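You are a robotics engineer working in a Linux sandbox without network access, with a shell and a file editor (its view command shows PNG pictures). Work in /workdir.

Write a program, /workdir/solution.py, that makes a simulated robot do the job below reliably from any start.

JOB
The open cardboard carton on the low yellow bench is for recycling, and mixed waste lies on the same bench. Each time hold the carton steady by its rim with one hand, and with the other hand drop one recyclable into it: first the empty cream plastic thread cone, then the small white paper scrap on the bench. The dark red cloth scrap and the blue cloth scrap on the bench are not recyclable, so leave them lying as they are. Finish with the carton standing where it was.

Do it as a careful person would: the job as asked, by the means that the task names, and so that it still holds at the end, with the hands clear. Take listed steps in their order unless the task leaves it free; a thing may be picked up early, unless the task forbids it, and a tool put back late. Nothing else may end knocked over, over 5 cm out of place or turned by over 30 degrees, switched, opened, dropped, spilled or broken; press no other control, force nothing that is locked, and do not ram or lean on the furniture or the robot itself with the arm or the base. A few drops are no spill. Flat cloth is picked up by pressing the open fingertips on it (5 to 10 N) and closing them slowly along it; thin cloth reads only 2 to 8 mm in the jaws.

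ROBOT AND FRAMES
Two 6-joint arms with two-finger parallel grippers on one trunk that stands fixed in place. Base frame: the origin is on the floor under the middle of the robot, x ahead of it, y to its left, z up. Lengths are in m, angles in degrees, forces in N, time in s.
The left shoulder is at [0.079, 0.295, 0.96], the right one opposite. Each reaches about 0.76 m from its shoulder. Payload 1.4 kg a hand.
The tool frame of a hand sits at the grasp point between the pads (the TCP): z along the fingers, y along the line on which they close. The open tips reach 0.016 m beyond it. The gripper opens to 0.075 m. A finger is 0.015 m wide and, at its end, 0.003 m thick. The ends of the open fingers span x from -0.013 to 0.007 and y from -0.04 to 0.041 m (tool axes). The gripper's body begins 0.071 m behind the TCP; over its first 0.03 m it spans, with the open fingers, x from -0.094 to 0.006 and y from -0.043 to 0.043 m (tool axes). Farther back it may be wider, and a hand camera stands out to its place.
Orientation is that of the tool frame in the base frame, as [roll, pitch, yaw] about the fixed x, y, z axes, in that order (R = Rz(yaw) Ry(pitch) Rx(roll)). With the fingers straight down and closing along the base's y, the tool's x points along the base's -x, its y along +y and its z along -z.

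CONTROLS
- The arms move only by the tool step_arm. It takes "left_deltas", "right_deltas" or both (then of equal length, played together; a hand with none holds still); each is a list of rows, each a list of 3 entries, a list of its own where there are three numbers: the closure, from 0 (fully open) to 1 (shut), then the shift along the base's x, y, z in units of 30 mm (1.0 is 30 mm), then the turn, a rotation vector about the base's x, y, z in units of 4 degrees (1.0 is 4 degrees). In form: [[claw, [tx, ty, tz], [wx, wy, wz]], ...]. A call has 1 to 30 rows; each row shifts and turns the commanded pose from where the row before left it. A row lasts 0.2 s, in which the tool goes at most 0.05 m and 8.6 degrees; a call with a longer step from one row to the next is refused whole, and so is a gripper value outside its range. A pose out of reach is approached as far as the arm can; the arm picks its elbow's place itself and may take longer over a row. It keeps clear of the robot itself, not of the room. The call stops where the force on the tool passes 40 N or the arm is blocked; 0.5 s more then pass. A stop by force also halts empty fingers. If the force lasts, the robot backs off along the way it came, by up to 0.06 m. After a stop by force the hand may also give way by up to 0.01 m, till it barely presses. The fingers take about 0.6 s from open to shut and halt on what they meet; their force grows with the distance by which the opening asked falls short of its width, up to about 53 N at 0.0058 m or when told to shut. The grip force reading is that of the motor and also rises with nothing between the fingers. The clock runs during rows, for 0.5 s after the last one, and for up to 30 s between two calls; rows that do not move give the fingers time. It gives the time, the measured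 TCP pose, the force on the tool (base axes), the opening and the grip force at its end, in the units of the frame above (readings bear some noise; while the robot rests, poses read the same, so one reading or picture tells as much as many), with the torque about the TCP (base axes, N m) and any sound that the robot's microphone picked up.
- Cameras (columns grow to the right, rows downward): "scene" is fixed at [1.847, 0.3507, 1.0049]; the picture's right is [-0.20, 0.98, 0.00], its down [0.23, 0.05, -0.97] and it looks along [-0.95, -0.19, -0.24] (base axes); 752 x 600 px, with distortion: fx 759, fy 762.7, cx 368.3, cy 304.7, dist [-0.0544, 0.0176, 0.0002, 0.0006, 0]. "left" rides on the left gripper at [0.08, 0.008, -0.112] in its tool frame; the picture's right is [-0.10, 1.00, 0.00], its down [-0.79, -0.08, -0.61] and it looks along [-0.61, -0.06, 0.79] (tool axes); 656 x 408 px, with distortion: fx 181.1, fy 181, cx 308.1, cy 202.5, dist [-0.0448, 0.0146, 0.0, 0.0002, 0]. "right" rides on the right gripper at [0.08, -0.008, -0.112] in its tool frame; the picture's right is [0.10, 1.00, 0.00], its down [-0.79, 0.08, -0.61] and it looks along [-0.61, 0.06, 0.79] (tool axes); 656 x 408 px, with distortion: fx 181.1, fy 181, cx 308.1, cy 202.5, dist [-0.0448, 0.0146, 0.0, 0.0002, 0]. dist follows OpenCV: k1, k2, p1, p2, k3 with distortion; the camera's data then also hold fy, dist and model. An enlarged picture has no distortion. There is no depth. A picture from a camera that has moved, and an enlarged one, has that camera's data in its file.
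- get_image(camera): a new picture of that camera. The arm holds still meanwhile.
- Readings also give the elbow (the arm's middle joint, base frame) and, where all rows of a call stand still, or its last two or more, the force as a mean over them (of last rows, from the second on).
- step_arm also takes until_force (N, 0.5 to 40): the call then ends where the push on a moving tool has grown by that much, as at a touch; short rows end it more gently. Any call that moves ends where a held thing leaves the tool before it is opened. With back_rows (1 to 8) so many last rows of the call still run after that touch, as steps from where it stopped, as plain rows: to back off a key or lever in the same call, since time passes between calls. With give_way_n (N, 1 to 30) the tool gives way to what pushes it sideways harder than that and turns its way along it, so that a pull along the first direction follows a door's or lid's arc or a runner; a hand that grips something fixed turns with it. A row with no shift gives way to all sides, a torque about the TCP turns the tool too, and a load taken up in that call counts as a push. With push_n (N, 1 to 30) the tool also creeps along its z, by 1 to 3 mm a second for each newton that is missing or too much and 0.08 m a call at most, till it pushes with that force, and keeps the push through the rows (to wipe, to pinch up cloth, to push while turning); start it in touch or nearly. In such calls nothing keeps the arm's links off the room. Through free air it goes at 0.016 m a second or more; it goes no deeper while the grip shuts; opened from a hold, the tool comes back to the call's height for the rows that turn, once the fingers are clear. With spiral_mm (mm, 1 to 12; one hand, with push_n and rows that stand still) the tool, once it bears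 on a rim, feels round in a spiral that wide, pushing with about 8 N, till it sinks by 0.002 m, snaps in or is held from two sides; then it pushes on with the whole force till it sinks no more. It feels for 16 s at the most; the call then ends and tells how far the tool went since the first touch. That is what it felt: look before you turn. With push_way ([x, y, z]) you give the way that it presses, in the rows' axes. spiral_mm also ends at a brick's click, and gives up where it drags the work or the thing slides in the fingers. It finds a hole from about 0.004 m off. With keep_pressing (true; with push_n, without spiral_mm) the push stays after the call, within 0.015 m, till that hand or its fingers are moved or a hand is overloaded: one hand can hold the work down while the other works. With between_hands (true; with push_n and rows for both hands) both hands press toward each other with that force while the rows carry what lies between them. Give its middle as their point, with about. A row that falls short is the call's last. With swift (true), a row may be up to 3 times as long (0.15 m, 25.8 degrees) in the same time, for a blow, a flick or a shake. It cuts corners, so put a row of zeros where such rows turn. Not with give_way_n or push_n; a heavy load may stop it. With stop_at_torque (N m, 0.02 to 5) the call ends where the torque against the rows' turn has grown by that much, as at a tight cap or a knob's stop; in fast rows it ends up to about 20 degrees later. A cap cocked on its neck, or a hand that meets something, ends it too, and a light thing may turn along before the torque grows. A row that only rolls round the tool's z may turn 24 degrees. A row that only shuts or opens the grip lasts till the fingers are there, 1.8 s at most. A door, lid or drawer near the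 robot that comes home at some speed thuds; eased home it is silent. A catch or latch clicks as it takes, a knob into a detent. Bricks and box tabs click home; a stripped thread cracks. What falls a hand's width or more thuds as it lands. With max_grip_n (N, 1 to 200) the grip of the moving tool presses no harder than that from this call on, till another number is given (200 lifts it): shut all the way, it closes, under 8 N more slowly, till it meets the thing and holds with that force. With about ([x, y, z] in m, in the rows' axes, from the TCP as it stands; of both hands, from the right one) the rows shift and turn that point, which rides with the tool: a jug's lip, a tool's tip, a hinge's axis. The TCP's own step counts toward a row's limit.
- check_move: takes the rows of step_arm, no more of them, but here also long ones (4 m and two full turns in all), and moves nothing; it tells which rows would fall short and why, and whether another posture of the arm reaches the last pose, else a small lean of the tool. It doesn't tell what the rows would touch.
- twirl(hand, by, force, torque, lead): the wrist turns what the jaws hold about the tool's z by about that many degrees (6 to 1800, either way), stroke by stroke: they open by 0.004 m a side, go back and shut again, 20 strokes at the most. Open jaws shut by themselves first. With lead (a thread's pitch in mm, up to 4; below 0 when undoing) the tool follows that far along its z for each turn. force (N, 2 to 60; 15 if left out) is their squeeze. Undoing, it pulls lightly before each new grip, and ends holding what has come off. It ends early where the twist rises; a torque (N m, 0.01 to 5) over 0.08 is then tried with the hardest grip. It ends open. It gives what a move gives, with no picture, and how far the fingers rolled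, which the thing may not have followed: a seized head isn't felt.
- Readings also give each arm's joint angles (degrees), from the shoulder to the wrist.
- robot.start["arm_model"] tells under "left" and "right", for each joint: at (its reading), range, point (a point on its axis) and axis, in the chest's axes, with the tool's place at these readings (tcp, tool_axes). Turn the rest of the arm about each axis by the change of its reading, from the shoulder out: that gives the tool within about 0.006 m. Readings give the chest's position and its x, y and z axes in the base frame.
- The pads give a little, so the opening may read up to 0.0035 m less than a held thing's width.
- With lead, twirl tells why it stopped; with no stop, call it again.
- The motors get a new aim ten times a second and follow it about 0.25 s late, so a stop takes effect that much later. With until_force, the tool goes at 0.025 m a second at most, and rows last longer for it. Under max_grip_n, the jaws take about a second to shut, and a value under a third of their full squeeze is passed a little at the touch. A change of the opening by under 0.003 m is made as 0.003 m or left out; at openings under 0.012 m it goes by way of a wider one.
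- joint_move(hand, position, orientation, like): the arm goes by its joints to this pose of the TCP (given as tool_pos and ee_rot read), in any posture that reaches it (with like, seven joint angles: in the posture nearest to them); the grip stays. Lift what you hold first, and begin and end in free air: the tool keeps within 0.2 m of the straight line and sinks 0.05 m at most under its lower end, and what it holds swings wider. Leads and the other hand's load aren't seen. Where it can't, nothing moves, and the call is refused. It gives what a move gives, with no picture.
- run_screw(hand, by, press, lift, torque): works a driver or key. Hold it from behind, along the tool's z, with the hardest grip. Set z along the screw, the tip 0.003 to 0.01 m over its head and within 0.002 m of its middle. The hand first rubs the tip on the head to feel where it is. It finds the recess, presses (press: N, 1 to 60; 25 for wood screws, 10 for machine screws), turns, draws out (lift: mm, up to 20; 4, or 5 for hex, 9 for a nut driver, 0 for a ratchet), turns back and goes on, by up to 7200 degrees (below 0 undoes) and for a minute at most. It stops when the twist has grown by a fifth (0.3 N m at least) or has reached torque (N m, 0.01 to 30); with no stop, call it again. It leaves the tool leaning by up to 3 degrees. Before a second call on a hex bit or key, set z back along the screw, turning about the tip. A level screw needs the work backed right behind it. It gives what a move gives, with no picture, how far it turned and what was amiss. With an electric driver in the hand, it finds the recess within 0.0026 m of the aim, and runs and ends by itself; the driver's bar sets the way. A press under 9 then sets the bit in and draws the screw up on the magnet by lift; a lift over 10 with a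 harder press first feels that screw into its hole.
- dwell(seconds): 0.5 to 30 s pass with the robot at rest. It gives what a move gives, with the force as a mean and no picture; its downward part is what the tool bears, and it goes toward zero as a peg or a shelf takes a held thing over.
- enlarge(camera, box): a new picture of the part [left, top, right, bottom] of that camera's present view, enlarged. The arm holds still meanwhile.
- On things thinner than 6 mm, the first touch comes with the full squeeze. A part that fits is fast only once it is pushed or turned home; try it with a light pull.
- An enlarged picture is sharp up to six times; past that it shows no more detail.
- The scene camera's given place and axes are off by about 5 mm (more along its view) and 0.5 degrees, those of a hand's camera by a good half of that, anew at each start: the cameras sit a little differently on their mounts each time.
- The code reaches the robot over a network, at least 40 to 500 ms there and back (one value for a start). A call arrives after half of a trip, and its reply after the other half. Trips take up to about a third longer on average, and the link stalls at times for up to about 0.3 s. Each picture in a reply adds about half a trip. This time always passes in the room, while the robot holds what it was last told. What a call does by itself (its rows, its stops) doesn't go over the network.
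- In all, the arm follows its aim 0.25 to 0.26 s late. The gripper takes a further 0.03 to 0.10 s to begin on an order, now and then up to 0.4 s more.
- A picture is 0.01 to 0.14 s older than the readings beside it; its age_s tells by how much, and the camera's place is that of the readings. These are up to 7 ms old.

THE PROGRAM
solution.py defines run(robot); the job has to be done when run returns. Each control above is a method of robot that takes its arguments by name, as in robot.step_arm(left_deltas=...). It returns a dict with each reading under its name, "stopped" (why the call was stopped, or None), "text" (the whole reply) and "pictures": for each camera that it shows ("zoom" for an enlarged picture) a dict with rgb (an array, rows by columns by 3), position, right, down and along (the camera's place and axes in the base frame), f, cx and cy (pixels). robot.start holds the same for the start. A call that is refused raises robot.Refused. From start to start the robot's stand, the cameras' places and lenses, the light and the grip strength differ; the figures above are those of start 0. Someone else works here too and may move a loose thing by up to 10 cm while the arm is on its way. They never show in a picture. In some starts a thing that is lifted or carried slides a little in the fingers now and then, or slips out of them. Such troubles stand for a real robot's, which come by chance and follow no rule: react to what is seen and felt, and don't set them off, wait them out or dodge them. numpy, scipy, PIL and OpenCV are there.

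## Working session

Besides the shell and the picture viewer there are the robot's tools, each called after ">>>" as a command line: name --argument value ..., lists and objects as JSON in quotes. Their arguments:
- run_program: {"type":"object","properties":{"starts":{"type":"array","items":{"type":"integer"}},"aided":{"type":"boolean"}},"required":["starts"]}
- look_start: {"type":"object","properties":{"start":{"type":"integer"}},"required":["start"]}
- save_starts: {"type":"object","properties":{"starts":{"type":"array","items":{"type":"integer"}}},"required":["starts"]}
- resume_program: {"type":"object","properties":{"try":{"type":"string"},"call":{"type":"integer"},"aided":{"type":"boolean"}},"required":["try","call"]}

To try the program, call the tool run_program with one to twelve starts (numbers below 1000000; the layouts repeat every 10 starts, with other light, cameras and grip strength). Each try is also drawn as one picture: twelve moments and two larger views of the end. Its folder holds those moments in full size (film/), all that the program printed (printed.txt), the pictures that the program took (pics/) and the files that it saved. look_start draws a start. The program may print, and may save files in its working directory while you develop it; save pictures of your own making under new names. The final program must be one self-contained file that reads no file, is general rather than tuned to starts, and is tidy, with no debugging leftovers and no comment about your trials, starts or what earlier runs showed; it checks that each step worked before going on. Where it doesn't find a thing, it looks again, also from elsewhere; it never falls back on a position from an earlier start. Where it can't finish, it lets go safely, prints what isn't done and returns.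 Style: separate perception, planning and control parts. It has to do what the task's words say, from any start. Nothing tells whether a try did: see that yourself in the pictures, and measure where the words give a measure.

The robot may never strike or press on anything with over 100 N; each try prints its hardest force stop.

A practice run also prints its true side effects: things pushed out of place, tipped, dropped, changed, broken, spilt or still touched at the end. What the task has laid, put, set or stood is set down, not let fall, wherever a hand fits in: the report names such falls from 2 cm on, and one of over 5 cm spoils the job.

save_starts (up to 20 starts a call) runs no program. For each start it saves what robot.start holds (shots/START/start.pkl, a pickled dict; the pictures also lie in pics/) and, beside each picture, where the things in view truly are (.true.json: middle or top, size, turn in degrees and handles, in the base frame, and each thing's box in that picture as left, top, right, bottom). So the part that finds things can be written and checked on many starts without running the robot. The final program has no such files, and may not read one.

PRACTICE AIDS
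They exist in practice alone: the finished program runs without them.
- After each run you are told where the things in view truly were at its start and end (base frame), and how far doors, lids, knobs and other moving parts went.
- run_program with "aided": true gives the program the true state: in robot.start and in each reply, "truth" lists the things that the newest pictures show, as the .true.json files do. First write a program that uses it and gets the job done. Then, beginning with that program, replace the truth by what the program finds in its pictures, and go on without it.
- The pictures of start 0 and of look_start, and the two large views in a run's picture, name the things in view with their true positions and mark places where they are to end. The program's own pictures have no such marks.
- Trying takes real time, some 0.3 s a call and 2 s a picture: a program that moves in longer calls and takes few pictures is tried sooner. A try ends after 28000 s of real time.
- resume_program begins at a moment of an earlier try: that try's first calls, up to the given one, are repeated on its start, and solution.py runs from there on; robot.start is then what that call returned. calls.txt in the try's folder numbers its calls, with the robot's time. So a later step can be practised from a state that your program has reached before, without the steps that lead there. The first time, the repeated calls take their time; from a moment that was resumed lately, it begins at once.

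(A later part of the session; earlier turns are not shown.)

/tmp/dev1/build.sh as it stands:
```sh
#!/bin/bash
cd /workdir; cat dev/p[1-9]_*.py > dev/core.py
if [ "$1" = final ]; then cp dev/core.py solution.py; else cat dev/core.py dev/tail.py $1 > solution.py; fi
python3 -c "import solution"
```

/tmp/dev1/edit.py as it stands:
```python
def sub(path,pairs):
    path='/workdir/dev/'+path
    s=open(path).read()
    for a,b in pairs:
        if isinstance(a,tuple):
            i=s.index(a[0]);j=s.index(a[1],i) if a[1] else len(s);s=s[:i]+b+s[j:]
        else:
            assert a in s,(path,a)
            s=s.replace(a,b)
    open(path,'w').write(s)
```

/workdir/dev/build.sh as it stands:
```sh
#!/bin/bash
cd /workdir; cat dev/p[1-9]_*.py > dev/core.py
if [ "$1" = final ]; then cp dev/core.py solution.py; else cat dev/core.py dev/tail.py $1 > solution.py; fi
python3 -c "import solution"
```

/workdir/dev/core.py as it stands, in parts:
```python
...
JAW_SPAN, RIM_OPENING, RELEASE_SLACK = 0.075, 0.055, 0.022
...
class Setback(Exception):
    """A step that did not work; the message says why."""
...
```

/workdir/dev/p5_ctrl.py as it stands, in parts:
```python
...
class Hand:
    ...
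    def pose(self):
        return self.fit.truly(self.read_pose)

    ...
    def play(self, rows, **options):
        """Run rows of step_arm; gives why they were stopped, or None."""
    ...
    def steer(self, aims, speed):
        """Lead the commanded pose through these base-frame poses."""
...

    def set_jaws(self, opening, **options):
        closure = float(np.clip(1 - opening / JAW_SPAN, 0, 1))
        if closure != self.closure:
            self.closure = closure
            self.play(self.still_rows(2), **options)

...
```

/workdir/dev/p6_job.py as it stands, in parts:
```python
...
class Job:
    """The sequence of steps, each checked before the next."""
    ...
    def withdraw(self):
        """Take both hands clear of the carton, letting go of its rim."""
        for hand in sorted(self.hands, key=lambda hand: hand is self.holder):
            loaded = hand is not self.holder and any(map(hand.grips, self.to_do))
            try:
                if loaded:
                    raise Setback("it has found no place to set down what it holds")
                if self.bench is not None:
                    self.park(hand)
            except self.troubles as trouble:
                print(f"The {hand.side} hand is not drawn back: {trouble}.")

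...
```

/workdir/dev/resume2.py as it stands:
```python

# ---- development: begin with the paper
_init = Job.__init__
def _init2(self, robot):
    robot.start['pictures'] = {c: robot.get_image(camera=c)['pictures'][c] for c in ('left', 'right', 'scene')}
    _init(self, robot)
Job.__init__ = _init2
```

>>> run_program --starts '[34,36,38]' --aided true

```text
start 34: the program ran to its end; ended at 181 s after 94 calls; force stops 0; side effects: none; picture: runs/023_start34/film.png
truly, at the start (base frame, m): open thread carton middle [0.522, 0.028, 0.501], turned -84.0 degrees; empty thread cone middle [0.48, -0.13, 0.457], turned -90.0 degrees; paper scrap middle [0.47, 0.22, 0.404], turned -90.0 degrees; cloth scrap middle [0.59, 0.25, 0.403], turned -90.0 degrees; cloth scrap middle [0.629, 0.18, 0.403], turned -90.0 degrees; coverstitch machine power switch middle [0.45, 0.39, 0.639], turned to 0.0 degrees (shut 0.0, open 90.0); coverstitch machine looper cover middle [0.29, 0.478, 0.772], turned to 0.0 degrees (shut 0.0, open 85.0); coverstitch machine stitch dial middle [0.42, 0.5, 0.88], turned to 70.0 degrees (shut 0.0, open 140.0); coverstitch machine hand wheel middle [0.497, 0.57, 0.93], turned to -0.0 degrees (shut 0.0, open 360.0)
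truly, at the end (base frame, m): open thread carton middle [0.522, 0.028, 0.501], turned -84.0 degrees; empty thread cone middle [0.618, 0.037, 0.461], turned -102.0 degrees; paper scrap middle [0.614, 0.083, 0.408], turned -94.0 degrees; cloth scrap middle [0.59, 0.25, 0.403], turned -90.0 degrees; cloth scrap middle [0.629, 0.18, 0.403], turned -90.0 degrees; coverstitch machine power switch middle [0.45, 0.39, 0.639], turned to 0.0 degrees (shut 0.0, open 90.0); coverstitch machine looper cover middle [0.29, 0.478, 0.772], turned to 0.0 degrees (shut 0.0, open 85.0); bundle bench middle [0.545, 0.035, 0.29], turned -90.0 degrees
truly, parts that move: coverstitch machine power switch turns from 0 (shut) to 90 (open) degrees: 0 at the start, 0 to 0 on the way, 0 at the end; coverstitch machine looper cover turns from 0 (shut) to 85 (open) degrees: 0 at the start, 0 to 0 on the way, 0 at the end; coverstitch machine stitch dial turns from 0 (shut) to 140 (open) degrees: 70 at the start, 70 to 70 on the way, 70 at the end; coverstitch machine hand wheel turns from 0 (shut) to 360 (open) degrees: -0 at the start, -0 to -0 on the way, -0 at the end; coverstitch machine third tension knob turns from 0 (shut) to 180 (open) degrees: 90 at the start, 90 to 90 on the way, 90 at the end; coverstitch machine second tension knob turns from 0 (shut) to 180 (open) degrees: 90 at the start, 90 to 90 on the way, 90 at the end; coverstitch machine first tension knob turns from 0 (shut) to 180 (open) degrees: 90 at the start, 90 to 90 on the way, 90 at the end
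Starting over with the thread cone: the thread cone is no longer seen where it was.

start 36: the program ran to its end; ended at 166 s after 89 calls; force stops 0; side effects: none; picture: runs/023_start36/film.png
truly, at the start (base frame, m): open thread carton middle [0.422, 0.028, 0.501], turned -84.0 degrees; empty thread cone middle [0.38, -0.13, 0.457], turned -90.0 degrees; paper scrap middle [0.37, 0.22, 0.404], turned -90.0 degrees; cloth scrap middle [0.49, 0.25, 0.403], turned -90.0 degrees; cloth scrap middle [0.529, 0.18, 0.403], turned -90.0 degrees; coverstitch machine stitch dial middle [0.32, 0.5, 0.88], turned to 70.0 degrees (shut 0.0, open 140.0); coverstitch machine power switch middle [0.35, 0.39, 0.639], turned to 0.0 degrees (shut 0.0, open 90.0); coverstitch machine looper cover middle [0.19, 0.478, 0.772], turned to 0.0 degrees (shut 0.0, open 85.0); coverstitch machine third tension knob middle [0.26, 0.509, 0.999], turned to 90.0 degrees (shut 0.0, open 180.0); coverstitch machine second tension knob middle [0.21, 0.509, 1.002], turned to 90.0 degrees (shut 0.0, open 180.0); coverstitch machine hand wheel middle [0.397, 0.57, 0.93], turned to -0.0 degrees (shut 0.0, open 360.0); coverstitch machine first tension knob middle [0.16, 0.509, 1.005], turned to 90.0 degrees (shut 0.0, open 180.0)
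truly, at the end (base frame, m): open thread carton middle [0.421, 0.028, 0.501], turned -84.0 degrees; empty thread cone middle [0.499, 0.072, 0.461], turned -52.0 degrees; paper scrap middle [0.44, 0.041, 0.408], turned -154.0 degrees; cloth scrap middle [0.49, 0.25, 0.403], turned -90.0 degrees; cloth scrap middle [0.529, 0.18, 0.403], turned -90.0 degrees; coverstitch machine power switch middle [0.35, 0.39, 0.639], turned to 0.0 degrees (shut 0.0, open 90.0); coverstitch machine looper cover middle [0.19, 0.478, 0.772], turned to 0.0 degrees (shut 0.0, open 85.0); coverstitch machine stitch dial middle [0.32, 0.5, 0.88], turned to 70.0 degrees (shut 0.0, open 140.0); coverstitch machine third tension knob middle [0.26, 0.509, 0.999], turned to 90.0 degrees (shut 0.0, open 180.0); coverstitch machine hand wheel middle [0.397, 0.57, 0.93], turned to -0.0 degrees (shut 0.0, open 360.0); coverstitch machine second tension knob middle [0.21, 0.509, 1.002], turned to 90.0 degrees (shut 0.0, open 180.0); bundle bench middle [0.445, 0.035, 0.29], turned -90.0 degrees; coverstitch machine first tension knob middle [0.16, 0.509, 1.005], turned to 90.0 degrees (shut 0.0, open 180.0)
truly, parts that move: coverstitch machine stitch dial turns from 0 (shut) to 140 (open) degrees: 70 at the start, 70 to 70 on the way, 70 at the end; coverstitch machine power switch turns from 0 (shut) to 90 (open) degrees: 0 at the start, 0 to 0 on the way, 0 at the end; coverstitch machine looper cover turns from 0 (shut) to 85 (open) degrees: 0 at the start, 0 to 0 on the way, 0 at the end; coverstitch machine third tension knob turns from 0 (shut) to 180 (open) degrees: 90 at the start, 90 to 90 on the way, 90 at the end; coverstitch machine second tension knob turns from 0 (shut) to 180 (open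) degrees: 90 at the start, 90 to 90 on the way, 90 at the end; coverstitch machine hand wheel turns from 0 (shut) to 360 (open) degrees: -0 at the start, -0 to -0 on the way, -0 at the end; coverstitch machine first tension knob turns from 0 (shut) to 180 (open) degrees: 90 at the start, 90 to 90 on the way, 90 at the end

start 38: the program ran to its end; ended at 161 s after 89 calls; force stops 0; side effects: none; picture: runs/023_start38/film.png
truly, at the start (base frame, m): open thread carton middle [0.472, 0.028, 0.501], turned -84.0 degrees; empty thread cone middle [0.43, -0.13, 0.457], turned -90.0 degrees; paper scrap middle [0.42, 0.22, 0.404], turned -90.0 degrees; cloth scrap middle [0.54, 0.25, 0.403], turned -90.0 degrees; cloth scrap middle [0.579, 0.18, 0.403], turned -90.0 degrees; coverstitch machine power switch middle [0.4, 0.39, 0.639], turned to 0.0 degrees (shut 0.0, open 90.0); coverstitch machine stitch dial middle [0.37, 0.5, 0.88], turned to 70.0 degrees (shut 0.0, open 140.0); coverstitch machine looper cover middle [0.24, 0.478, 0.772], turned to 0.0 degrees (shut 0.0, open 85.0); coverstitch machine third tension knob middle [0.31, 0.509, 0.999], turned to 90.0 degrees (shut 0.0, open 180.0); coverstitch machine second tension knob middle [0.26, 0.509, 1.002], turned to 90.0 degrees (shut 0.0, open 180.0); coverstitch machine first tension knob middle [0.21, 0.509, 1.005], turned to 90.0 degrees (shut 0.0, open 180.0); coverstitch machine needle bar middle [0.12, 0.55, 0.886], slid to 0.0 (shut 0.0, open 0.024); coverstitch machine presser foot middle [0.12, 0.565, 0.863], slid to 0.012 (shut 0.0, open 0.012)
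truly, at the end (base frame, m): open thread carton middle [0.471, 0.027, 0.501], turned -84.0 degrees; empty thread cone middle [0.577, 0.101, 0.461], turned -87.0 degrees; paper scrap middle [0.557, 0.05, 0.408], turned 177.0 degrees; cloth scrap middle [0.54, 0.25, 0.403], turned -90.0 degrees; cloth scrap middle [0.579, 0.18, 0.403], turned -90.0 degrees; coverstitch machine power switch middle [0.4, 0.39, 0.639], turned to 0.0 degrees (shut 0.0, open 90.0); coverstitch machine looper cover middle [0.24, 0.478, 0.772], turned to 0.0 degrees (shut 0.0, open 85.0); coverstitch machine stitch dial middle [0.37, 0.5, 0.88], turned to 70.0 degrees (shut 0.0, open 140.0); coverstitch machine third tension knob middle [0.31, 0.509, 0.999], turned to 90.0 degrees (shut 0.0, open 180.0); coverstitch machine second tension knob middle [0.26, 0.509, 1.002], turned to 90.0 degrees (shut 0.0, open 180.0); bundle bench middle [0.495, 0.035, 0.29], turned -90.0 degrees; coverstitch machine first tension knob middle [0.21, 0.509, 1.005], turned to 90.0 degrees (shut 0.0, open 180.0)
truly, parts that move: coverstitch machine power switch turns from 0 (shut) to 90 (open) degrees: 0 at the start, 0 to 0 on the way, 0 at the end; coverstitch machine stitch dial turns from 0 (shut) to 140 (open) degrees: 70 at the start, 70 to 70 on the way, 70 at the end; coverstitch machine looper cover turns from 0 (shut) to 85 (open) degrees: 0 at the start, 0 to 0 on the way, 0 at the end; coverstitch machine third tension knob turns from 0 (shut) to 180 (open) degrees: 90 at the start, 90 to 90 on the way, 90 at the end; coverstitch machine second tension knob turns from 0 (shut) to 180 (open) degrees: 90 at the start, 90 to 90 on the way, 90 at the end; coverstitch machine first tension knob turns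 from 0 (shut) to 180 (open) degrees: 90 at the start, 90 to 90 on the way, 90 at the end; coverstitch machine needle bar slides from 0 (shut) to 24 (open) mm: 0 at the start, 0 to 0 on the way, 0 at the end; coverstitch machine presser foot slides from 0 (shut) to 12 (open) mm: 12 at the start, 12 to 12 on the way, 12 at the end
```

```bash
cd /workdir && python3 - <<'E'
import sys; sys.path.insert(0,'dev')
from edit import sub
sub('p5_ctrl.py',[('''    def set_jaws(self''','''    def set_down_here(self):
        """Sink until the load touches something, let go of it there and rise again."""
        start = self.aim
        self.play([[self.closure, [0, 0, -0.5], [0, 0, 0]]] * int(self.pose.origin[2] / 0.015), until_force=10)
        self.aim = self.read_pose
        self.set_jaws(self.opening + RELEASE_SLACK)
        self.steer([start], 0.06)

    def set_jaws(self''')])
sub('p6_job.py',[('''            loaded = hand is not self.holder and any(map(hand.grips, self.to_do))
            try:
                if loaded:
                    raise Setback("it has found no place to set down what it holds")
''','''            try:
                if hand is not self.holder and any(map(hand.grips, self.to_do)):
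                    hand.set_down_here()
''')])
E
cat dev/resume2.py > dev/resume3.py; cat >> dev/resume3.py <<'E'
def _rec(self, name):
    self.hands[1].closure = 1.0
    raise Setback('a test')
Job.recycle = _rec
E
dev/build.sh dev/resume3.py
```

```text
(no output)
```

>>> resume_program --try "020_start30" --call 53

```text
start 30: the program ran to its end; ended at 132 s after 12 calls; force stops 0; side effects: none; picture: runs/024_start30/film.png
truly, at the start (base frame, m): open thread carton middle [0.422, 0.028, 0.501], turned -84.0 degrees; empty thread cone middle [0.38, -0.13, 0.457], turned -90.0 degrees; paper scrap middle [0.37, 0.22, 0.404], turned -90.0 degrees; cloth scrap middle [0.49, 0.25, 0.403], turned -90.0 degrees; cloth scrap middle [0.529, 0.18, 0.403], turned -90.0 degrees; coverstitch machine stitch dial middle [0.32, 0.5, 0.88], turned to 70.0 degrees (shut 0.0, open 140.0); coverstitch machine power switch middle [0.35, 0.39, 0.639], turned to 0.0 degrees (shut 0.0, open 90.0); coverstitch machine third tension knob middle [0.26, 0.509, 0.999], turned to 90.0 degrees (shut 0.0, open 180.0); coverstitch machine looper cover middle [0.19, 0.478, 0.772], turned to 0.0 degrees (shut 0.0, open 85.0); coverstitch machine second tension knob middle [0.21, 0.509, 1.002], turned to 90.0 degrees (shut 0.0, open 180.0); coverstitch machine hand wheel middle [0.397, 0.57, 0.93], turned to -0.0 degrees (shut 0.0, open 360.0); coverstitch machine first tension knob middle [0.16, 0.509, 1.005], turned to 90.0 degrees (shut 0.0, open 180.0); coverstitch machine needle bar middle [0.07, 0.55, 0.886], slid to 0.0 (shut 0.0, open 0.024); coverstitch machine presser foot middle [0.07, 0.565, 0.863], slid to 0.012 (shut 0.0, open 0.012)
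truly, at the end (base frame, m): open thread carton middle [0.421, 0.025, 0.501], turned -84.0 degrees; empty thread cone middle [0.415, -0.149, 0.457], turned -110.0 degrees; paper scrap middle [0.37, 0.22, 0.404], turned -90.0 degrees; cloth scrap middle [0.49, 0.25, 0.403], turned -90.0 degrees; cloth scrap middle [0.529, 0.18, 0.403], turned -90.0 degrees; coverstitch machine power switch middle [0.35, 0.39, 0.639], turned to 0.0 degrees (shut 0.0, open 90.0); coverstitch machine looper cover middle [0.19, 0.478, 0.772], turned to 0.0 degrees (shut 0.0, open 85.0); coverstitch machine stitch dial middle [0.32, 0.5, 0.88], turned to 70.0 degrees (shut 0.0, open 140.0); coverstitch machine third tension knob middle [0.26, 0.509, 0.999], turned to 90.0 degrees (shut 0.0, open 180.0); coverstitch machine hand wheel middle [0.397, 0.57, 0.93], turned to -0.0 degrees (shut 0.0, open 360.0); bundle bench middle [0.445, 0.035, 0.29], turned -90.0 degrees; coverstitch machine second tension knob middle [0.21, 0.509, 1.002], turned to 90.0 degrees (shut 0.0, open 180.0); coverstitch machine first tension knob middle [0.16, 0.509, 1.005], turned to 90.0 degrees (shut 0.0, open 180.0)
truly, parts that move: coverstitch machine stitch dial turns from 0 (shut) to 140 (open) degrees: 70 at the start, 70 to 70 on the way, 70 at the end; coverstitch machine power switch turns from 0 (shut) to 90 (open) degrees: 0 at the start, 0 to 0 on the way, 0 at the end; coverstitch machine third tension knob turns from 0 (shut) to 180 (open) degrees: 90 at the start, 90 to 90 on the way, 90 at the end; coverstitch machine looper cover turns from 0 (shut) to 85 (open) degrees: 0 at the start, 0 to 0 on the way, 0 at the end; coverstitch machine second tension knob turns from 0 (shut) to 180 (open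) degrees: 90 at the start, 90 to 90 on the way, 90 at the end; coverstitch machine hand wheel turns from 0 (shut) to 360 (open) degrees: -0 at the start, -0 to -0 on the way, -0 at the end; coverstitch machine first tension knob turns from 0 (shut) to 180 (open) degrees: 90 at the start, 90 to 90 on the way, 90 at the end; coverstitch machine needle bar slides from 0 (shut) to 24 (open) mm: 0 at the start, 0 to 0 on the way, 0 at the end
Stopped, because a test. Not in the carton: the thread cone and the paper scrap.
```

```bash
cd /workdir && dev/build.sh final && python3 - <<'E'
import ast,re,collections
s=open('solution.py').read();t=ast.parse(s)
names=collections.Counter(re.findall(r'[A-Za-z_]\w*',s))
defs=set()
for n in ast.walk(t):
    if isinstance(n,(ast.FunctionDef,ast.ClassDef)): defs.add(n.name)
    elif isinstance(n,ast.Name) and isinstance(n.ctx,ast.Store): defs.add(n.id)
    elif isinstance(n,ast.Attribute) and isinstance(n.ctx,ast.Store): defs.add(n.attr)
    elif isinstance(n,ast.alias): defs.add(n.asname or n.name)
    elif isinstance(n,ast.arg): defs.add(n.arg)
print('unused',[d for d in defs if names[d]<2])
print('long',[i for i,l in enumerate(s.split('\n'),1) if len(l)>120 or l!=l.rstrip()])
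print('blank',[s[:m.start()].count('\n') for m in re.finditer(r'[^\n]\n\n?(class |def )|\n\n\n\n',s) if '@' not in s[:m.start()+1].split('\n')[-1] and '#' not in s[:m.start()+1].split('\n')[-1]])
print(re.findall(r'(?i).*(?:truth|debug|open\(|pickle|trial|earlier|_say).*',s), len(s.split('\n')))
E
grep -n "#" solution.py
```

```text
unused ['__matmul__']
long []
blank []
[] 1449
20:# Sizes of the things (m).
30:# The hands (m, N).
40:# ----------------------------------------------------------------------------- geometry
154:# --------------------------------------------------------------------------- perception
617:# ----------------------------------------------------------------------------- planning
951:# ------------------------------------------------------------------------------ control
1157:    # Places to look from, for a hand on the carton's +y side; the other hand mirrors them.
```

>>> run_program --starts '[200,201,202,203,204,205,206,207,208,209,210,211]'

```text
start 200: the program ran to its end; ended at 151 s after 79 calls; force stops 0; side effects: none; picture: runs/025_start200/film.png
truly, at the start (base frame, m): open thread carton middle [0.422, 0.028, 0.501], turned -84.0 degrees; empty thread cone middle [0.38, -0.13, 0.457], turned -90.0 degrees; paper scrap middle [0.37, 0.22, 0.404], turned -90.0 degrees; cloth scrap middle [0.49, 0.25, 0.403], turned -90.0 degrees; cloth scrap middle [0.529, 0.18, 0.403], turned -90.0 degrees; coverstitch machine stitch dial middle [0.32, 0.5, 0.88], turned to 70.0 degrees (shut 0.0, open 140.0); coverstitch machine power switch middle [0.35, 0.39, 0.639], turned to 0.0 degrees (shut 0.0, open 90.0); coverstitch machine hand wheel middle [0.397, 0.57, 0.93], turned to -0.0 degrees (shut 0.0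, open 360.0); coverstitch machine third tension knob middle [0.26, 0.509, 0.999], turned to 90.0 degrees (shut 0.0, open 180.0); coverstitch machine looper cover middle [0.19, 0.478, 0.772], turned to 0.0 degrees (shut 0.0, open 85.0); coverstitch machine second tension knob middle [0.21, 0.509, 1.002], turned to 90.0 degrees (shut 0.0, open 180.0); coverstitch machine first tension knob middle [0.16, 0.509, 1.005], turned to 90.0 degrees (shut 0.0, open 180.0)
truly, at the end (base frame, m): open thread carton middle [0.421, 0.029, 0.501], turned -85.0 degrees; empty thread cone middle [0.502, 0.074, 0.461], turned -95.0 degrees; paper scrap middle [0.464, 0.099, 0.408], turned -120.0 degrees; cloth scrap middle [0.49, 0.25, 0.403], turned -90.0 degrees; cloth scrap middle [0.529, 0.18, 0.403], turned -90.0 degrees; coverstitch machine power switch middle [0.35, 0.39, 0.639], turned to 0.0 degrees (shut 0.0, open 90.0); coverstitch machine looper cover middle [0.19, 0.478, 0.772], turned to 0.0 degrees (shut 0.0, open 85.0); coverstitch machine stitch dial middle [0.32, 0.5, 0.88], turned to 70.0 degrees (shut 0.0, open 140.0); coverstitch machine third tension knob middle [0.26, 0.509, 0.999], turned to 90.0 degrees (shut 0.0, open 180.0); coverstitch machine hand wheel middle [0.397, 0.57, 0.93], turned to -0.0 degrees (shut 0.0, open 360.0); coverstitch machine second tension knob middle [0.21, 0.509, 1.002], turned to 90.0 degrees (shut 0.0, open 180.0); bundle bench middle [0.445, 0.035, 0.29], turned -90.0 degrees; coverstitch machine first tension knob middle [0.16, 0.509, 1.005], turned to 90.0 degrees (shut 0.0, open 180.0)
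truly, parts that move: coverstitch machine stitch dial turns from 0 (shut) to 140 (open) degrees: 70 at the start, 70 to 70 on the way, 70 at the end; coverstitch machine power switch turns from 0 (shut) to 90 (open) degrees: 0 at the start, 0 to 0 on the way, 0 at the end; coverstitch machine hand wheel turns from 0 (shut) to 360 (open) degrees: -0 at the start, -0 to -0 on the way, -0 at the end; coverstitch machine third tension knob turns from 0 (shut) to 180 (open) degrees: 90 at the start, 90 to 90 on the way, 90 at the end; coverstitch machine looper cover turns from 0 (shut) to 85 (open) degrees: 0 at the start, 0 to 0 on the way, 0 at the end; coverstitch machine second tension knob turns from 0 (shut) to 180 (open) degrees: 90 at the start, 90 to 90 on the way, 90 at the end; coverstitch machine first tension knob turns from 0 (shut) to 180 (open) degrees: 90 at the start, 90 to 90 on the way, 90 at the end

start 201: the program ran to its end; ended at 148 s after 81 calls; force stops 0; side effects: none; picture: runs/025_start201/film.png
truly, at the start (base frame, m): open thread carton middle [0.522, 0.028, 0.501], turned -84.0 degrees; empty thread cone middle [0.48, -0.13, 0.457], turned -90.0 degrees; paper scrap middle [0.47, 0.22, 0.404], turned -90.0 degrees; cloth scrap middle [0.59, 0.25, 0.403], turned -90.0 degrees; cloth scrap middle [0.629, 0.18, 0.403], turned -90.0 degrees; coverstitch machine stitch dial middle [0.42, 0.5, 0.88], turned to 70.0 degrees (shut 0.0, open 140.0); coverstitch machine third tension knob middle [0.36, 0.509, 0.999], turned to 90.0 degrees (shut 0.0, open 180.0); coverstitch machine second tension knob middle [0.31, 0.509, 1.002], turned to 90.0 degrees (shut 0.0, open 180.0); coverstitch machine looper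 cover middle [0.29, 0.478, 0.772], turned to 0.0 degrees (shut 0.0, open 85.0); coverstitch machine first tension knob middle [0.26, 0.509, 1.005], turned to 90.0 degrees (shut 0.0, open 180.0); coverstitch machine power switch middle [0.45, 0.39, 0.639], turned to 0.0 degrees (shut 0.0, open 90.0); coverstitch machine hand wheel middle [0.497, 0.57, 0.93], turned to -0.0 degrees (shut 0.0, open 360.0); coverstitch machine needle bar middle [0.17, 0.55, 0.886], slid to 0.0 (shut 0.0, open 0.024); coverstitch machine presser foot middle [0.17, 0.565, 0.863], slid to 0.012 (shut 0.0, open 0.012)
truly, at the end (base frame, m): open thread carton middle [0.522, 0.032, 0.501], turned -84.0 degrees; empty thread cone middle [0.635, 0.072, 0.461], turned -69.0 degrees; paper scrap middle [0.589, 0.097, 0.408], turned -68.0 degrees; cloth scrap middle [0.59, 0.25, 0.403], turned -90.0 degrees; cloth scrap middle [0.629, 0.18, 0.403], turned -90.0 degrees; coverstitch machine power switch middle [0.45, 0.39, 0.639], turned to 0.0 degrees (shut 0.0, open 90.0); coverstitch machine looper cover middle [0.29, 0.478, 0.772], turned to 0.0 degrees (shut 0.0, open 85.0); coverstitch machine stitch dial middle [0.42, 0.5, 0.88], turned to 70.0 degrees (shut 0.0, open 140.0); coverstitch machine third tension knob middle [0.36, 0.509, 0.999], turned to 90.0 degrees (shut 0.0, open 180.0); coverstitch machine second tension knob middle [0.31, 0.509, 1.002], turned to 90.0 degrees (shut 0.0, open 180.0); bundle bench middle [0.545, 0.035, 0.29], turned -90.0 degrees; coverstitch machine first tension knob middle [0.26, 0.509, 1.005], turned to 90.0 degrees (shut 0.0, open 180.0)
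truly, parts that move: coverstitch machine stitch dial turns from 0 (shut) to 140 (open) degrees: 70 at the start, 70 to 70 on the way, 70 at the end; coverstitch machine third tension knob turns from 0 (shut) to 180 (open) degrees: 90 at the start, 90 to 90 on the way, 90 at the end; coverstitch machine second tension knob turns from 0 (shut) to 180 (open) degrees: 90 at the start, 90 to 90 on the way, 90 at the end; coverstitch machine looper cover turns from 0 (shut) to 85 (open) degrees: 0 at the start, 0 to 0 on the way, 0 at the end; coverstitch machine first tension knob turns from 0 (shut) to 180 (open) degrees: 90 at the start, 90 to 90 on the way, 90 at the end; coverstitch machine power switch turns from 0 (shut) to 90 (open) degrees: 0 at the start, 0 to 0 on the way, 0 at the end; coverstitch machine hand wheel turns from 0 (shut) to 360 (open) degrees: -0 at the start, -0 to -0 on the way, -0 at the end; coverstitch machine needle bar slides from 0 (shut) to 24 (open) mm: 0 at the start, 0 to 0 on the way, 0 at the end

start 202: the program ran to its end; ended at 154 s after 83 calls; force stops 0; side effects: none; picture: runs/025_start202/film.png
truly, at the start (base frame, m): open thread carton middle [0.472, 0.028, 0.501], turned -84.0 degrees; empty thread cone middle [0.43, -0.13, 0.457], turned -90.0 degrees; paper scrap middle [0.42, 0.22, 0.404], turned -90.0 degrees; cloth scrap middle [0.54, 0.25, 0.403], turned -90.0 degrees; cloth scrap middle [0.579, 0.18, 0.403], turned -90.0 degrees; coverstitch machine stitch dial middle [0.37, 0.5, 0.88], turned to 70.0 degrees (shut 0.0, open 140.0); coverstitch machine power switch middle [0.4, 0.39, 0.639], turned to 0.0 degrees (shut 0.0, open 90.0); coverstitch machine looper cover middle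 [0.24, 0.478, 0.772], turned to 0.0 degrees (shut 0.0, open 85.0); coverstitch machine third tension knob middle [0.31, 0.509, 0.999], turned to 90.0 degrees (shut 0.0, open 180.0); coverstitch machine second tension knob middle [0.26, 0.509, 1.002], turned to 90.0 degrees (shut 0.0, open 180.0); coverstitch machine hand wheel middle [0.447, 0.57, 0.93], turned to -0.0 degrees (shut 0.0, open 360.0); coverstitch machine first tension knob middle [0.21, 0.509, 1.005], turned to 90.0 degrees (shut 0.0, open 180.0)
truly, at the end (base frame, m): open thread carton middle [0.471, 0.027, 0.501], turned -84.0 degrees; empty thread cone middle [0.552, 0.068, 0.461], turned -82.0 degrees; paper scrap middle [0.509, 0.085, 0.408], turned -101.0 degrees; cloth scrap middle [0.54, 0.25, 0.403], turned -90.0 degrees; cloth scrap middle [0.579, 0.18, 0.403], turned -90.0 degrees; coverstitch machine power switch middle [0.4, 0.39, 0.639], turned to 0.0 degrees (shut 0.0, open 90.0); coverstitch machine looper cover middle [0.24, 0.478, 0.772], turned to 0.0 degrees (shut 0.0, open 85.0); coverstitch machine stitch dial middle [0.37, 0.5, 0.88], turned to 70.0 degrees (shut 0.0, open 140.0); coverstitch machine hand wheel middle [0.447, 0.57, 0.93], turned to -0.0 degrees (shut 0.0, open 360.0); coverstitch machine third tension knob middle [0.31, 0.509, 0.999], turned to 90.0 degrees (shut 0.0, open 180.0); coverstitch machine second tension knob middle [0.26, 0.509, 1.002], turned to 90.0 degrees (shut 0.0, open 180.0); bundle bench middle [0.495, 0.035, 0.29], turned -90.0 degrees; coverstitch machine first tension knob middle [0.21, 0.509, 1.005], turned to 90.0 degrees (shut 0.0, open 180.0)
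truly, parts that move: coverstitch machine stitch dial turns from 0 (shut) to 140 (open) degrees: 70 at the start, 70 to 70 on the way, 70 at the end; coverstitch machine power switch turns from 0 (shut) to 90 (open) degrees: 0 at the start, 0 to 0 on the way, 0 at the end; coverstitch machine looper cover turns from 0 (shut) to 85 (open) degrees: 0 at the start, 0 to 0 on the way, 0 at the end; coverstitch machine third tension knob turns from 0 (shut) to 180 (open) degrees: 90 at the start, 90 to 90 on the way, 90 at the end; coverstitch machine second tension knob turns from 0 (shut) to 180 (open) degrees: 90 at the start, 90 to 90 on the way, 90 at the end; coverstitch machine hand wheel turns from 0 (shut) to 360 (open) degrees: -0 at the start, -0 to -0 on the way, -0 at the end; coverstitch machine first tension knob turns from 0 (shut) to 180 (open) degrees: 90 at the start, 90 to 90 on the way, 90 at the end

start 203: the program ran to its end; ended at 141 s after 81 calls; force stops 0; side effects: none; picture: runs/025_start203/film.png
truly, at the start (base frame, m): open thread carton middle [0.422, 0.028, 0.501], turned -84.0 degrees; empty thread cone middle [0.38, -0.13, 0.457], turned -90.0 degrees; paper scrap middle [0.37, 0.22, 0.404], turned -90.0 degrees; cloth scrap middle [0.49, 0.25, 0.403], turned -90.0 degrees; cloth scrap middle [0.529, 0.18, 0.403], turned -90.0 degrees; coverstitch machine stitch dial middle [0.32, 0.5, 0.88], turned to 70.0 degrees (shut 0.0, open 140.0); coverstitch machine power switch middle [0.35, 0.39, 0.639], turned to 0.0 degrees (shut 0.0, open 90.0); coverstitch machine third tension knob middle [0.26, 0.509, 0.999], turned to 90.0 degrees (shut 0.0, open 180.0); coverstitch machine looper cover middle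 [0.19, 0.478, 0.772], turned to 0.0 degrees (shut 0.0, open 85.0); coverstitch machine second tension knob middle [0.21, 0.509, 1.002], turned to 90.0 degrees (shut 0.0, open 180.0); coverstitch machine hand wheel middle [0.397, 0.57, 0.93], turned to -0.0 degrees (shut 0.0, open 360.0); coverstitch machine first tension knob middle [0.16, 0.509, 1.005], turned to 90.0 degrees (shut 0.0, open 180.0)
truly, at the end (base frame, m): open thread carton middle [0.422, 0.031, 0.501], turned -85.0 degrees; empty thread cone middle [0.408, 0.077, 0.427], turned -93.0 degrees; paper scrap middle [0.512, 0.083, 0.408], turned -120.0 degrees; cloth scrap middle [0.49, 0.25, 0.403], turned -90.0 degrees; cloth scrap middle [0.529, 0.18, 0.403], turned -90.0 degrees; coverstitch machine power switch middle [0.35, 0.39, 0.639], turned to 0.0 degrees (shut 0.0, open 90.0); coverstitch machine looper cover middle [0.19, 0.478, 0.772], turned to 0.0 degrees (shut 0.0, open 85.0); coverstitch machine stitch dial middle [0.32, 0.5, 0.88], turned to 70.0 degrees (shut 0.0, open 140.0); coverstitch machine hand wheel middle [0.397, 0.57, 0.93], turned to -0.0 degrees (shut 0.0, open 360.0); coverstitch machine third tension knob middle [0.26, 0.509, 0.999], turned to 90.0 degrees (shut 0.0, open 180.0); coverstitch machine second tension knob middle [0.21, 0.509, 1.002], turned to 90.0 degrees (shut 0.0, open 180.0); bundle bench middle [0.445, 0.035, 0.29], turned -90.0 degrees; coverstitch machine first tension knob middle [0.16, 0.509, 1.005], turned to 90.0 degrees (shut 0.0, open 180.0)
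truly, parts that move: coverstitch machine stitch dial turns from 0 (shut) to 140 (open) degrees: 70 at the start, 70 to 70 on the way, 70 at the end; coverstitch machine power switch turns from 0 (shut) to 90 (open) degrees: 0 at the start, 0 to 0 on the way, 0 at the end; coverstitch machine third tension knob turns from 0 (shut) to 180 (open) degrees: 90 at the start, 90 to 90 on the way, 90 at the end; coverstitch machine looper cover turns from 0 (shut) to 85 (open) degrees: 0 at the start, 0 to 0 on the way, 0 at the end; coverstitch machine second tension knob turns from 0 (shut) to 180 (open) degrees: 90 at the start, 90 to 90 on the way, 90 at the end; coverstitch machine hand wheel turns from 0 (shut) to 360 (open) degrees: -0 at the start, -0 to -0 on the way, -0 at the end; coverstitch machine first tension knob turns from 0 (shut) to 180 (open) degrees: 90 at the start, 90 to 90 on the way, 90 at the end

start 204: the program ran to its end; ended at 149 s after 81 calls; force stops 0; side effects: none; picture: runs/025_start204/film.png
truly, at the start (base frame, m): open thread carton middle [0.522, 0.028, 0.501], turned -84.0 degrees; empty thread cone middle [0.48, -0.13, 0.457], turned -90.0 degrees; paper scrap middle [0.47, 0.22, 0.404], turned -90.0 degrees; cloth scrap middle [0.59, 0.25, 0.403], turned -90.0 degrees; cloth scrap middle [0.629, 0.18, 0.403], turned -90.0 degrees; coverstitch machine stitch dial middle [0.42, 0.5, 0.88], turned to 70.0 degrees (shut 0.0, open 140.0); coverstitch machine looper cover middle [0.29, 0.478, 0.772], turned to 0.0 degrees (shut 0.0, open 85.0); coverstitch machine power switch middle [0.45, 0.39, 0.639], turned to 0.0 degrees (shut 0.0, open 90.0); coverstitch machine hand wheel middle [0.497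, 0.57, 0.93], turned to -0.0 degrees (shut 0.0, open 360.0)
truly, at the end (base frame, m): open thread carton middle [0.521, 0.028, 0.501], turned -84.0 degrees; empty thread cone middle [0.607, 0.059, 0.461], turned -94.0 degrees; paper scrap middle [0.604, 0.106, 0.408], turned -139.0 degrees; cloth scrap middle [0.59, 0.25, 0.403], turned -90.0 degrees; cloth scrap middle [0.629, 0.18, 0.403], turned -90.0 degrees; coverstitch machine power switch middle [0.45, 0.39, 0.639], turned to 0.0 degrees (shut 0.0, open 90.0); coverstitch machine looper cover middle [0.29, 0.478, 0.772], turned to 0.0 degrees (shut 0.0, open 85.0); bundle bench middle [0.545, 0.035, 0.29], turned -90.0 degrees
truly, parts that move: coverstitch machine stitch dial turns from 0 (shut) to 140 (open) degrees: 70 at the start, 70 to 70 on the way, 70 at the end; coverstitch machine looper cover turns from 0 (shut) to 85 (open) degrees: 0 at the start, 0 to 0 on the way, 0 at the end; coverstitch machine power switch turns from 0 (shut) to 90 (open) degrees: 0 at the start, 0 to 0 on the way, 0 at the end; coverstitch machine hand wheel turns from 0 (shut) to 360 (open) degrees: -0 at the start, -0 to -0 on the way, -0 at the end; coverstitch machine third tension knob turns from 0 (shut) to 180 (open) degrees: 90 at the start, 90 to 90 on the way, 90 at the end; coverstitch machine second tension knob turns from 0 (shut) to 180 (open) degrees: 90 at the start, 90 to 90 on the way, 90 at the end; coverstitch machine first tension knob turns from 0 (shut) to 180 (open) degrees: 90 at the start, 90 to 90 on the way, 90 at the end

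start 205: the program ran to its end; ended at 141 s after 81 calls; force stops 0; side effects: none; picture: runs/025_start205/film.png
truly, at the start (base frame, m): open thread carton middle [0.472, 0.028, 0.501], turned -84.0 degrees; empty thread cone middle [0.43, -0.13, 0.457], turned -90.0 degrees; paper scrap middle [0.42, 0.22, 0.404], turned -90.0 degrees; cloth scrap middle [0.54, 0.25, 0.403], turned -90.0 degrees; cloth scrap middle [0.579, 0.18, 0.403], turned -90.0 degrees; coverstitch machine power switch middle [0.4, 0.39, 0.639], turned to 0.0 degrees (shut 0.0, open 90.0); coverstitch machine stitch dial middle [0.37, 0.5, 0.88], turned to 70.0 degrees (shut 0.0, open 140.0); coverstitch machine looper cover middle [0.24, 0.478, 0.772], turned to 0.0 degrees (shut 0.0, open 85.0); coverstitch machine third tension knob middle [0.31, 0.509, 0.999], turned to 90.0 degrees (shut 0.0, open 180.0); coverstitch machine second tension knob middle [0.26, 0.509, 1.002], turned to 90.0 degrees (shut 0.0, open 180.0); coverstitch machine first tension knob middle [0.21, 0.509, 1.005], turned to 90.0 degrees (shut 0.0, open 180.0); coverstitch machine hand wheel middle [0.447, 0.57, 0.93], turned to -0.0 degrees (shut 0.0, open 360.0); coverstitch machine needle bar middle [0.12, 0.55, 0.886], slid to 0.0 (shut 0.0, open 0.024); coverstitch machine presser foot middle [0.12, 0.565, 0.863], slid to 0.012 (shut 0.0, open 0.012)
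truly, at the end (base frame, m): open thread carton middle [0.472, 0.028, 0.501], turned -84.0 degrees; empty thread cone middle [0.583, 0.091, 0.461], turned -91.0 degrees; paper scrap middle [0.533, 0.061, 0.408], turned -72.0 degrees; cloth scrap middle [0.54, 0.25, 0.403], turned -90.0 degrees; cloth scrap middle [0.579, 0.18, 0.403], turned -90.0 degrees; coverstitch machine power switch middle [0.4, 0.39, 0.639], turned to 0.0 degrees (shut 0.0, open 90.0); coverstitch machine looper cover middle [0.24, 0.478, 0.772], turned to 0.0 degrees (shut 0.0, open 85.0); coverstitch machine stitch dial middle [0.37, 0.5, 0.88], turned to 70.0 degrees (shut 0.0, open 140.0); coverstitch machine third tension knob middle [0.31, 0.509, 0.999], turned to 90.0 degrees (shut 0.0, open 180.0); coverstitch machine second tension knob middle [0.26, 0.509, 1.002], turned to 90.0 degrees (shut 0.0, open 180.0); bundle bench middle [0.495, 0.035, 0.29], turned -90.0 degrees; coverstitch machine first tension knob middle [0.21, 0.509, 1.005], turned to 90.0 degrees (shut 0.0, open 180.0)
truly, parts that move: coverstitch machine power switch turns from 0 (shut) to 90 (open) degrees: 0 at the start, 0 to 0 on the way, 0 at the end; coverstitch machine stitch dial turns from 0 (shut) to 140 (open) degrees: 70 at the start, 70 to 70 on the way, 70 at the end; coverstitch machine looper cover turns from 0 (shut) to 85 (open) degrees: 0 at the start, 0 to 0 on the way, 0 at the end; coverstitch machine third tension knob turns from 0 (shut) to 180 (open) degrees: 90 at the start, 90 to 90 on the way, 90 at the end; coverstitch machine second tension knob turns from 0 (shut) to 180 (open) degrees: 90 at the start, 90 to 90 on the way, 90 at the end; coverstitch machine first tension knob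 turns from 0 (shut) to 180 (open) degrees: 90 at the start, 90 to 90 on the way, 90 at the end; coverstitch machine hand wheel turns from 0 (shut) to 360 (open) degrees: -0 at the start, -0 to -0 on the way, -0 at the end; coverstitch machine needle bar slides from 0 (shut) to 24 (open) mm: 0 at the start, 0 to 0 on the way, 0 at the end

start 206: the program ran to its end; ended at 144 s after 80 calls; force stops 0; side effects: none; picture: runs/025_start206/film.png
truly, at the start (base frame, m): open thread carton middle [0.422, 0.028, 0.501], turned -84.0 degrees; empty thread cone middle [0.38, -0.13, 0.457], turned -90.0 degrees; paper scrap middle [0.37, 0.22, 0.404], turned -90.0 degrees; cloth scrap middle [0.49, 0.25, 0.403], turned -90.0 degrees; cloth scrap middle [0.529, 0.18, 0.403], turned -90.0 degrees; coverstitch machine stitch dial middle [0.32, 0.5, 0.88], turned to 70.0 degrees (shut 0.0, open 140.0); coverstitch machine power switch middle [0.35, 0.39, 0.639], turned to 0.0 degrees (shut 0.0, open 90.0); coverstitch machine looper cover middle [0.19, 0.478, 0.772], turned to 0.0 degrees (shut 0.0, open 85.0); coverstitch machine third tension knob middle [0.26, 0.509, 0.999], turned to 90.0 degrees (shut 0.0, open 180.0); coverstitch machine second tension knob middle [0.21, 0.509, 1.002], turned to 90.0 degrees (shut 0.0, open 180.0); coverstitch machine hand wheel middle [0.397, 0.57, 0.93], turned to -0.0 degrees (shut 0.0, open 360.0); coverstitch machine first tension knob middle [0.16, 0.509, 1.005], turned to 90.0 degrees (shut 0.0, open 180.0)
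truly, at the end (base frame, m): open thread carton middle [0.421, 0.029, 0.501], turned -84.0 degrees; empty thread cone middle [0.477, 0.033, 0.461], turned -87.0 degrees; paper scrap middle [0.501, 0.077, 0.408], turned -117.0 degrees; cloth scrap middle [0.49, 0.25, 0.403], turned -90.0 degrees; cloth scrap middle [0.529, 0.18, 0.403], turned -90.0 degrees; coverstitch machine power switch middle [0.35, 0.39, 0.639], turned to 0.0 degrees (shut 0.0, open 90.0); coverstitch machine looper cover middle [0.19, 0.478, 0.772], turned to 0.0 degrees (shut 0.0, open 85.0); coverstitch machine stitch dial middle [0.32, 0.5, 0.88], turned to 70.0 degrees (shut 0.0, open 140.0); coverstitch machine third tension knob middle [0.26, 0.509, 0.999], turned to 90.0 degrees (shut 0.0, open 180.0); coverstitch machine second tension knob middle [0.21, 0.509, 1.002], turned to 90.0 degrees (shut 0.0, open 180.0); bundle bench middle [0.445, 0.035, 0.29], turned -90.0 degrees; coverstitch machine first tension knob middle [0.16, 0.509, 1.005], turned to 90.0 degrees (shut 0.0, open 180.0)
truly, parts that move: coverstitch machine stitch dial turns from 0 (shut) to 140 (open) degrees: 70 at the start, 70 to 70 on the way, 70 at the end; coverstitch machine power switch turns from 0 (shut) to 90 (open) degrees: 0 at the start, 0 to 0 on the way, 0 at the end; coverstitch machine looper cover turns from 0 (shut) to 85 (open) degrees: 0 at the start, 0 to 0 on the way, 0 at the end; coverstitch machine third tension knob turns from 0 (shut) to 180 (open) degrees: 90 at the start, 90 to 90 on the way, 90 at the end; coverstitch machine second tension knob turns from 0 (shut) to 180 (open) degrees: 90 at the start, 90 to 90 on the way, 90 at the end; coverstitch machine hand wheel turns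 from 0 (shut) to 360 (open) degrees: -0 at the start, -0 to -0 on the way, -0 at the end; coverstitch machine first tension knob turns from 0 (shut) to 180 (open) degrees: 90 at the start, 90 to 90 on the way, 90 at the end

start 207: the program ran to its end; ended at 175 s after 82 calls; force stops 0; side effects: none; picture: runs/025_start207/film.png
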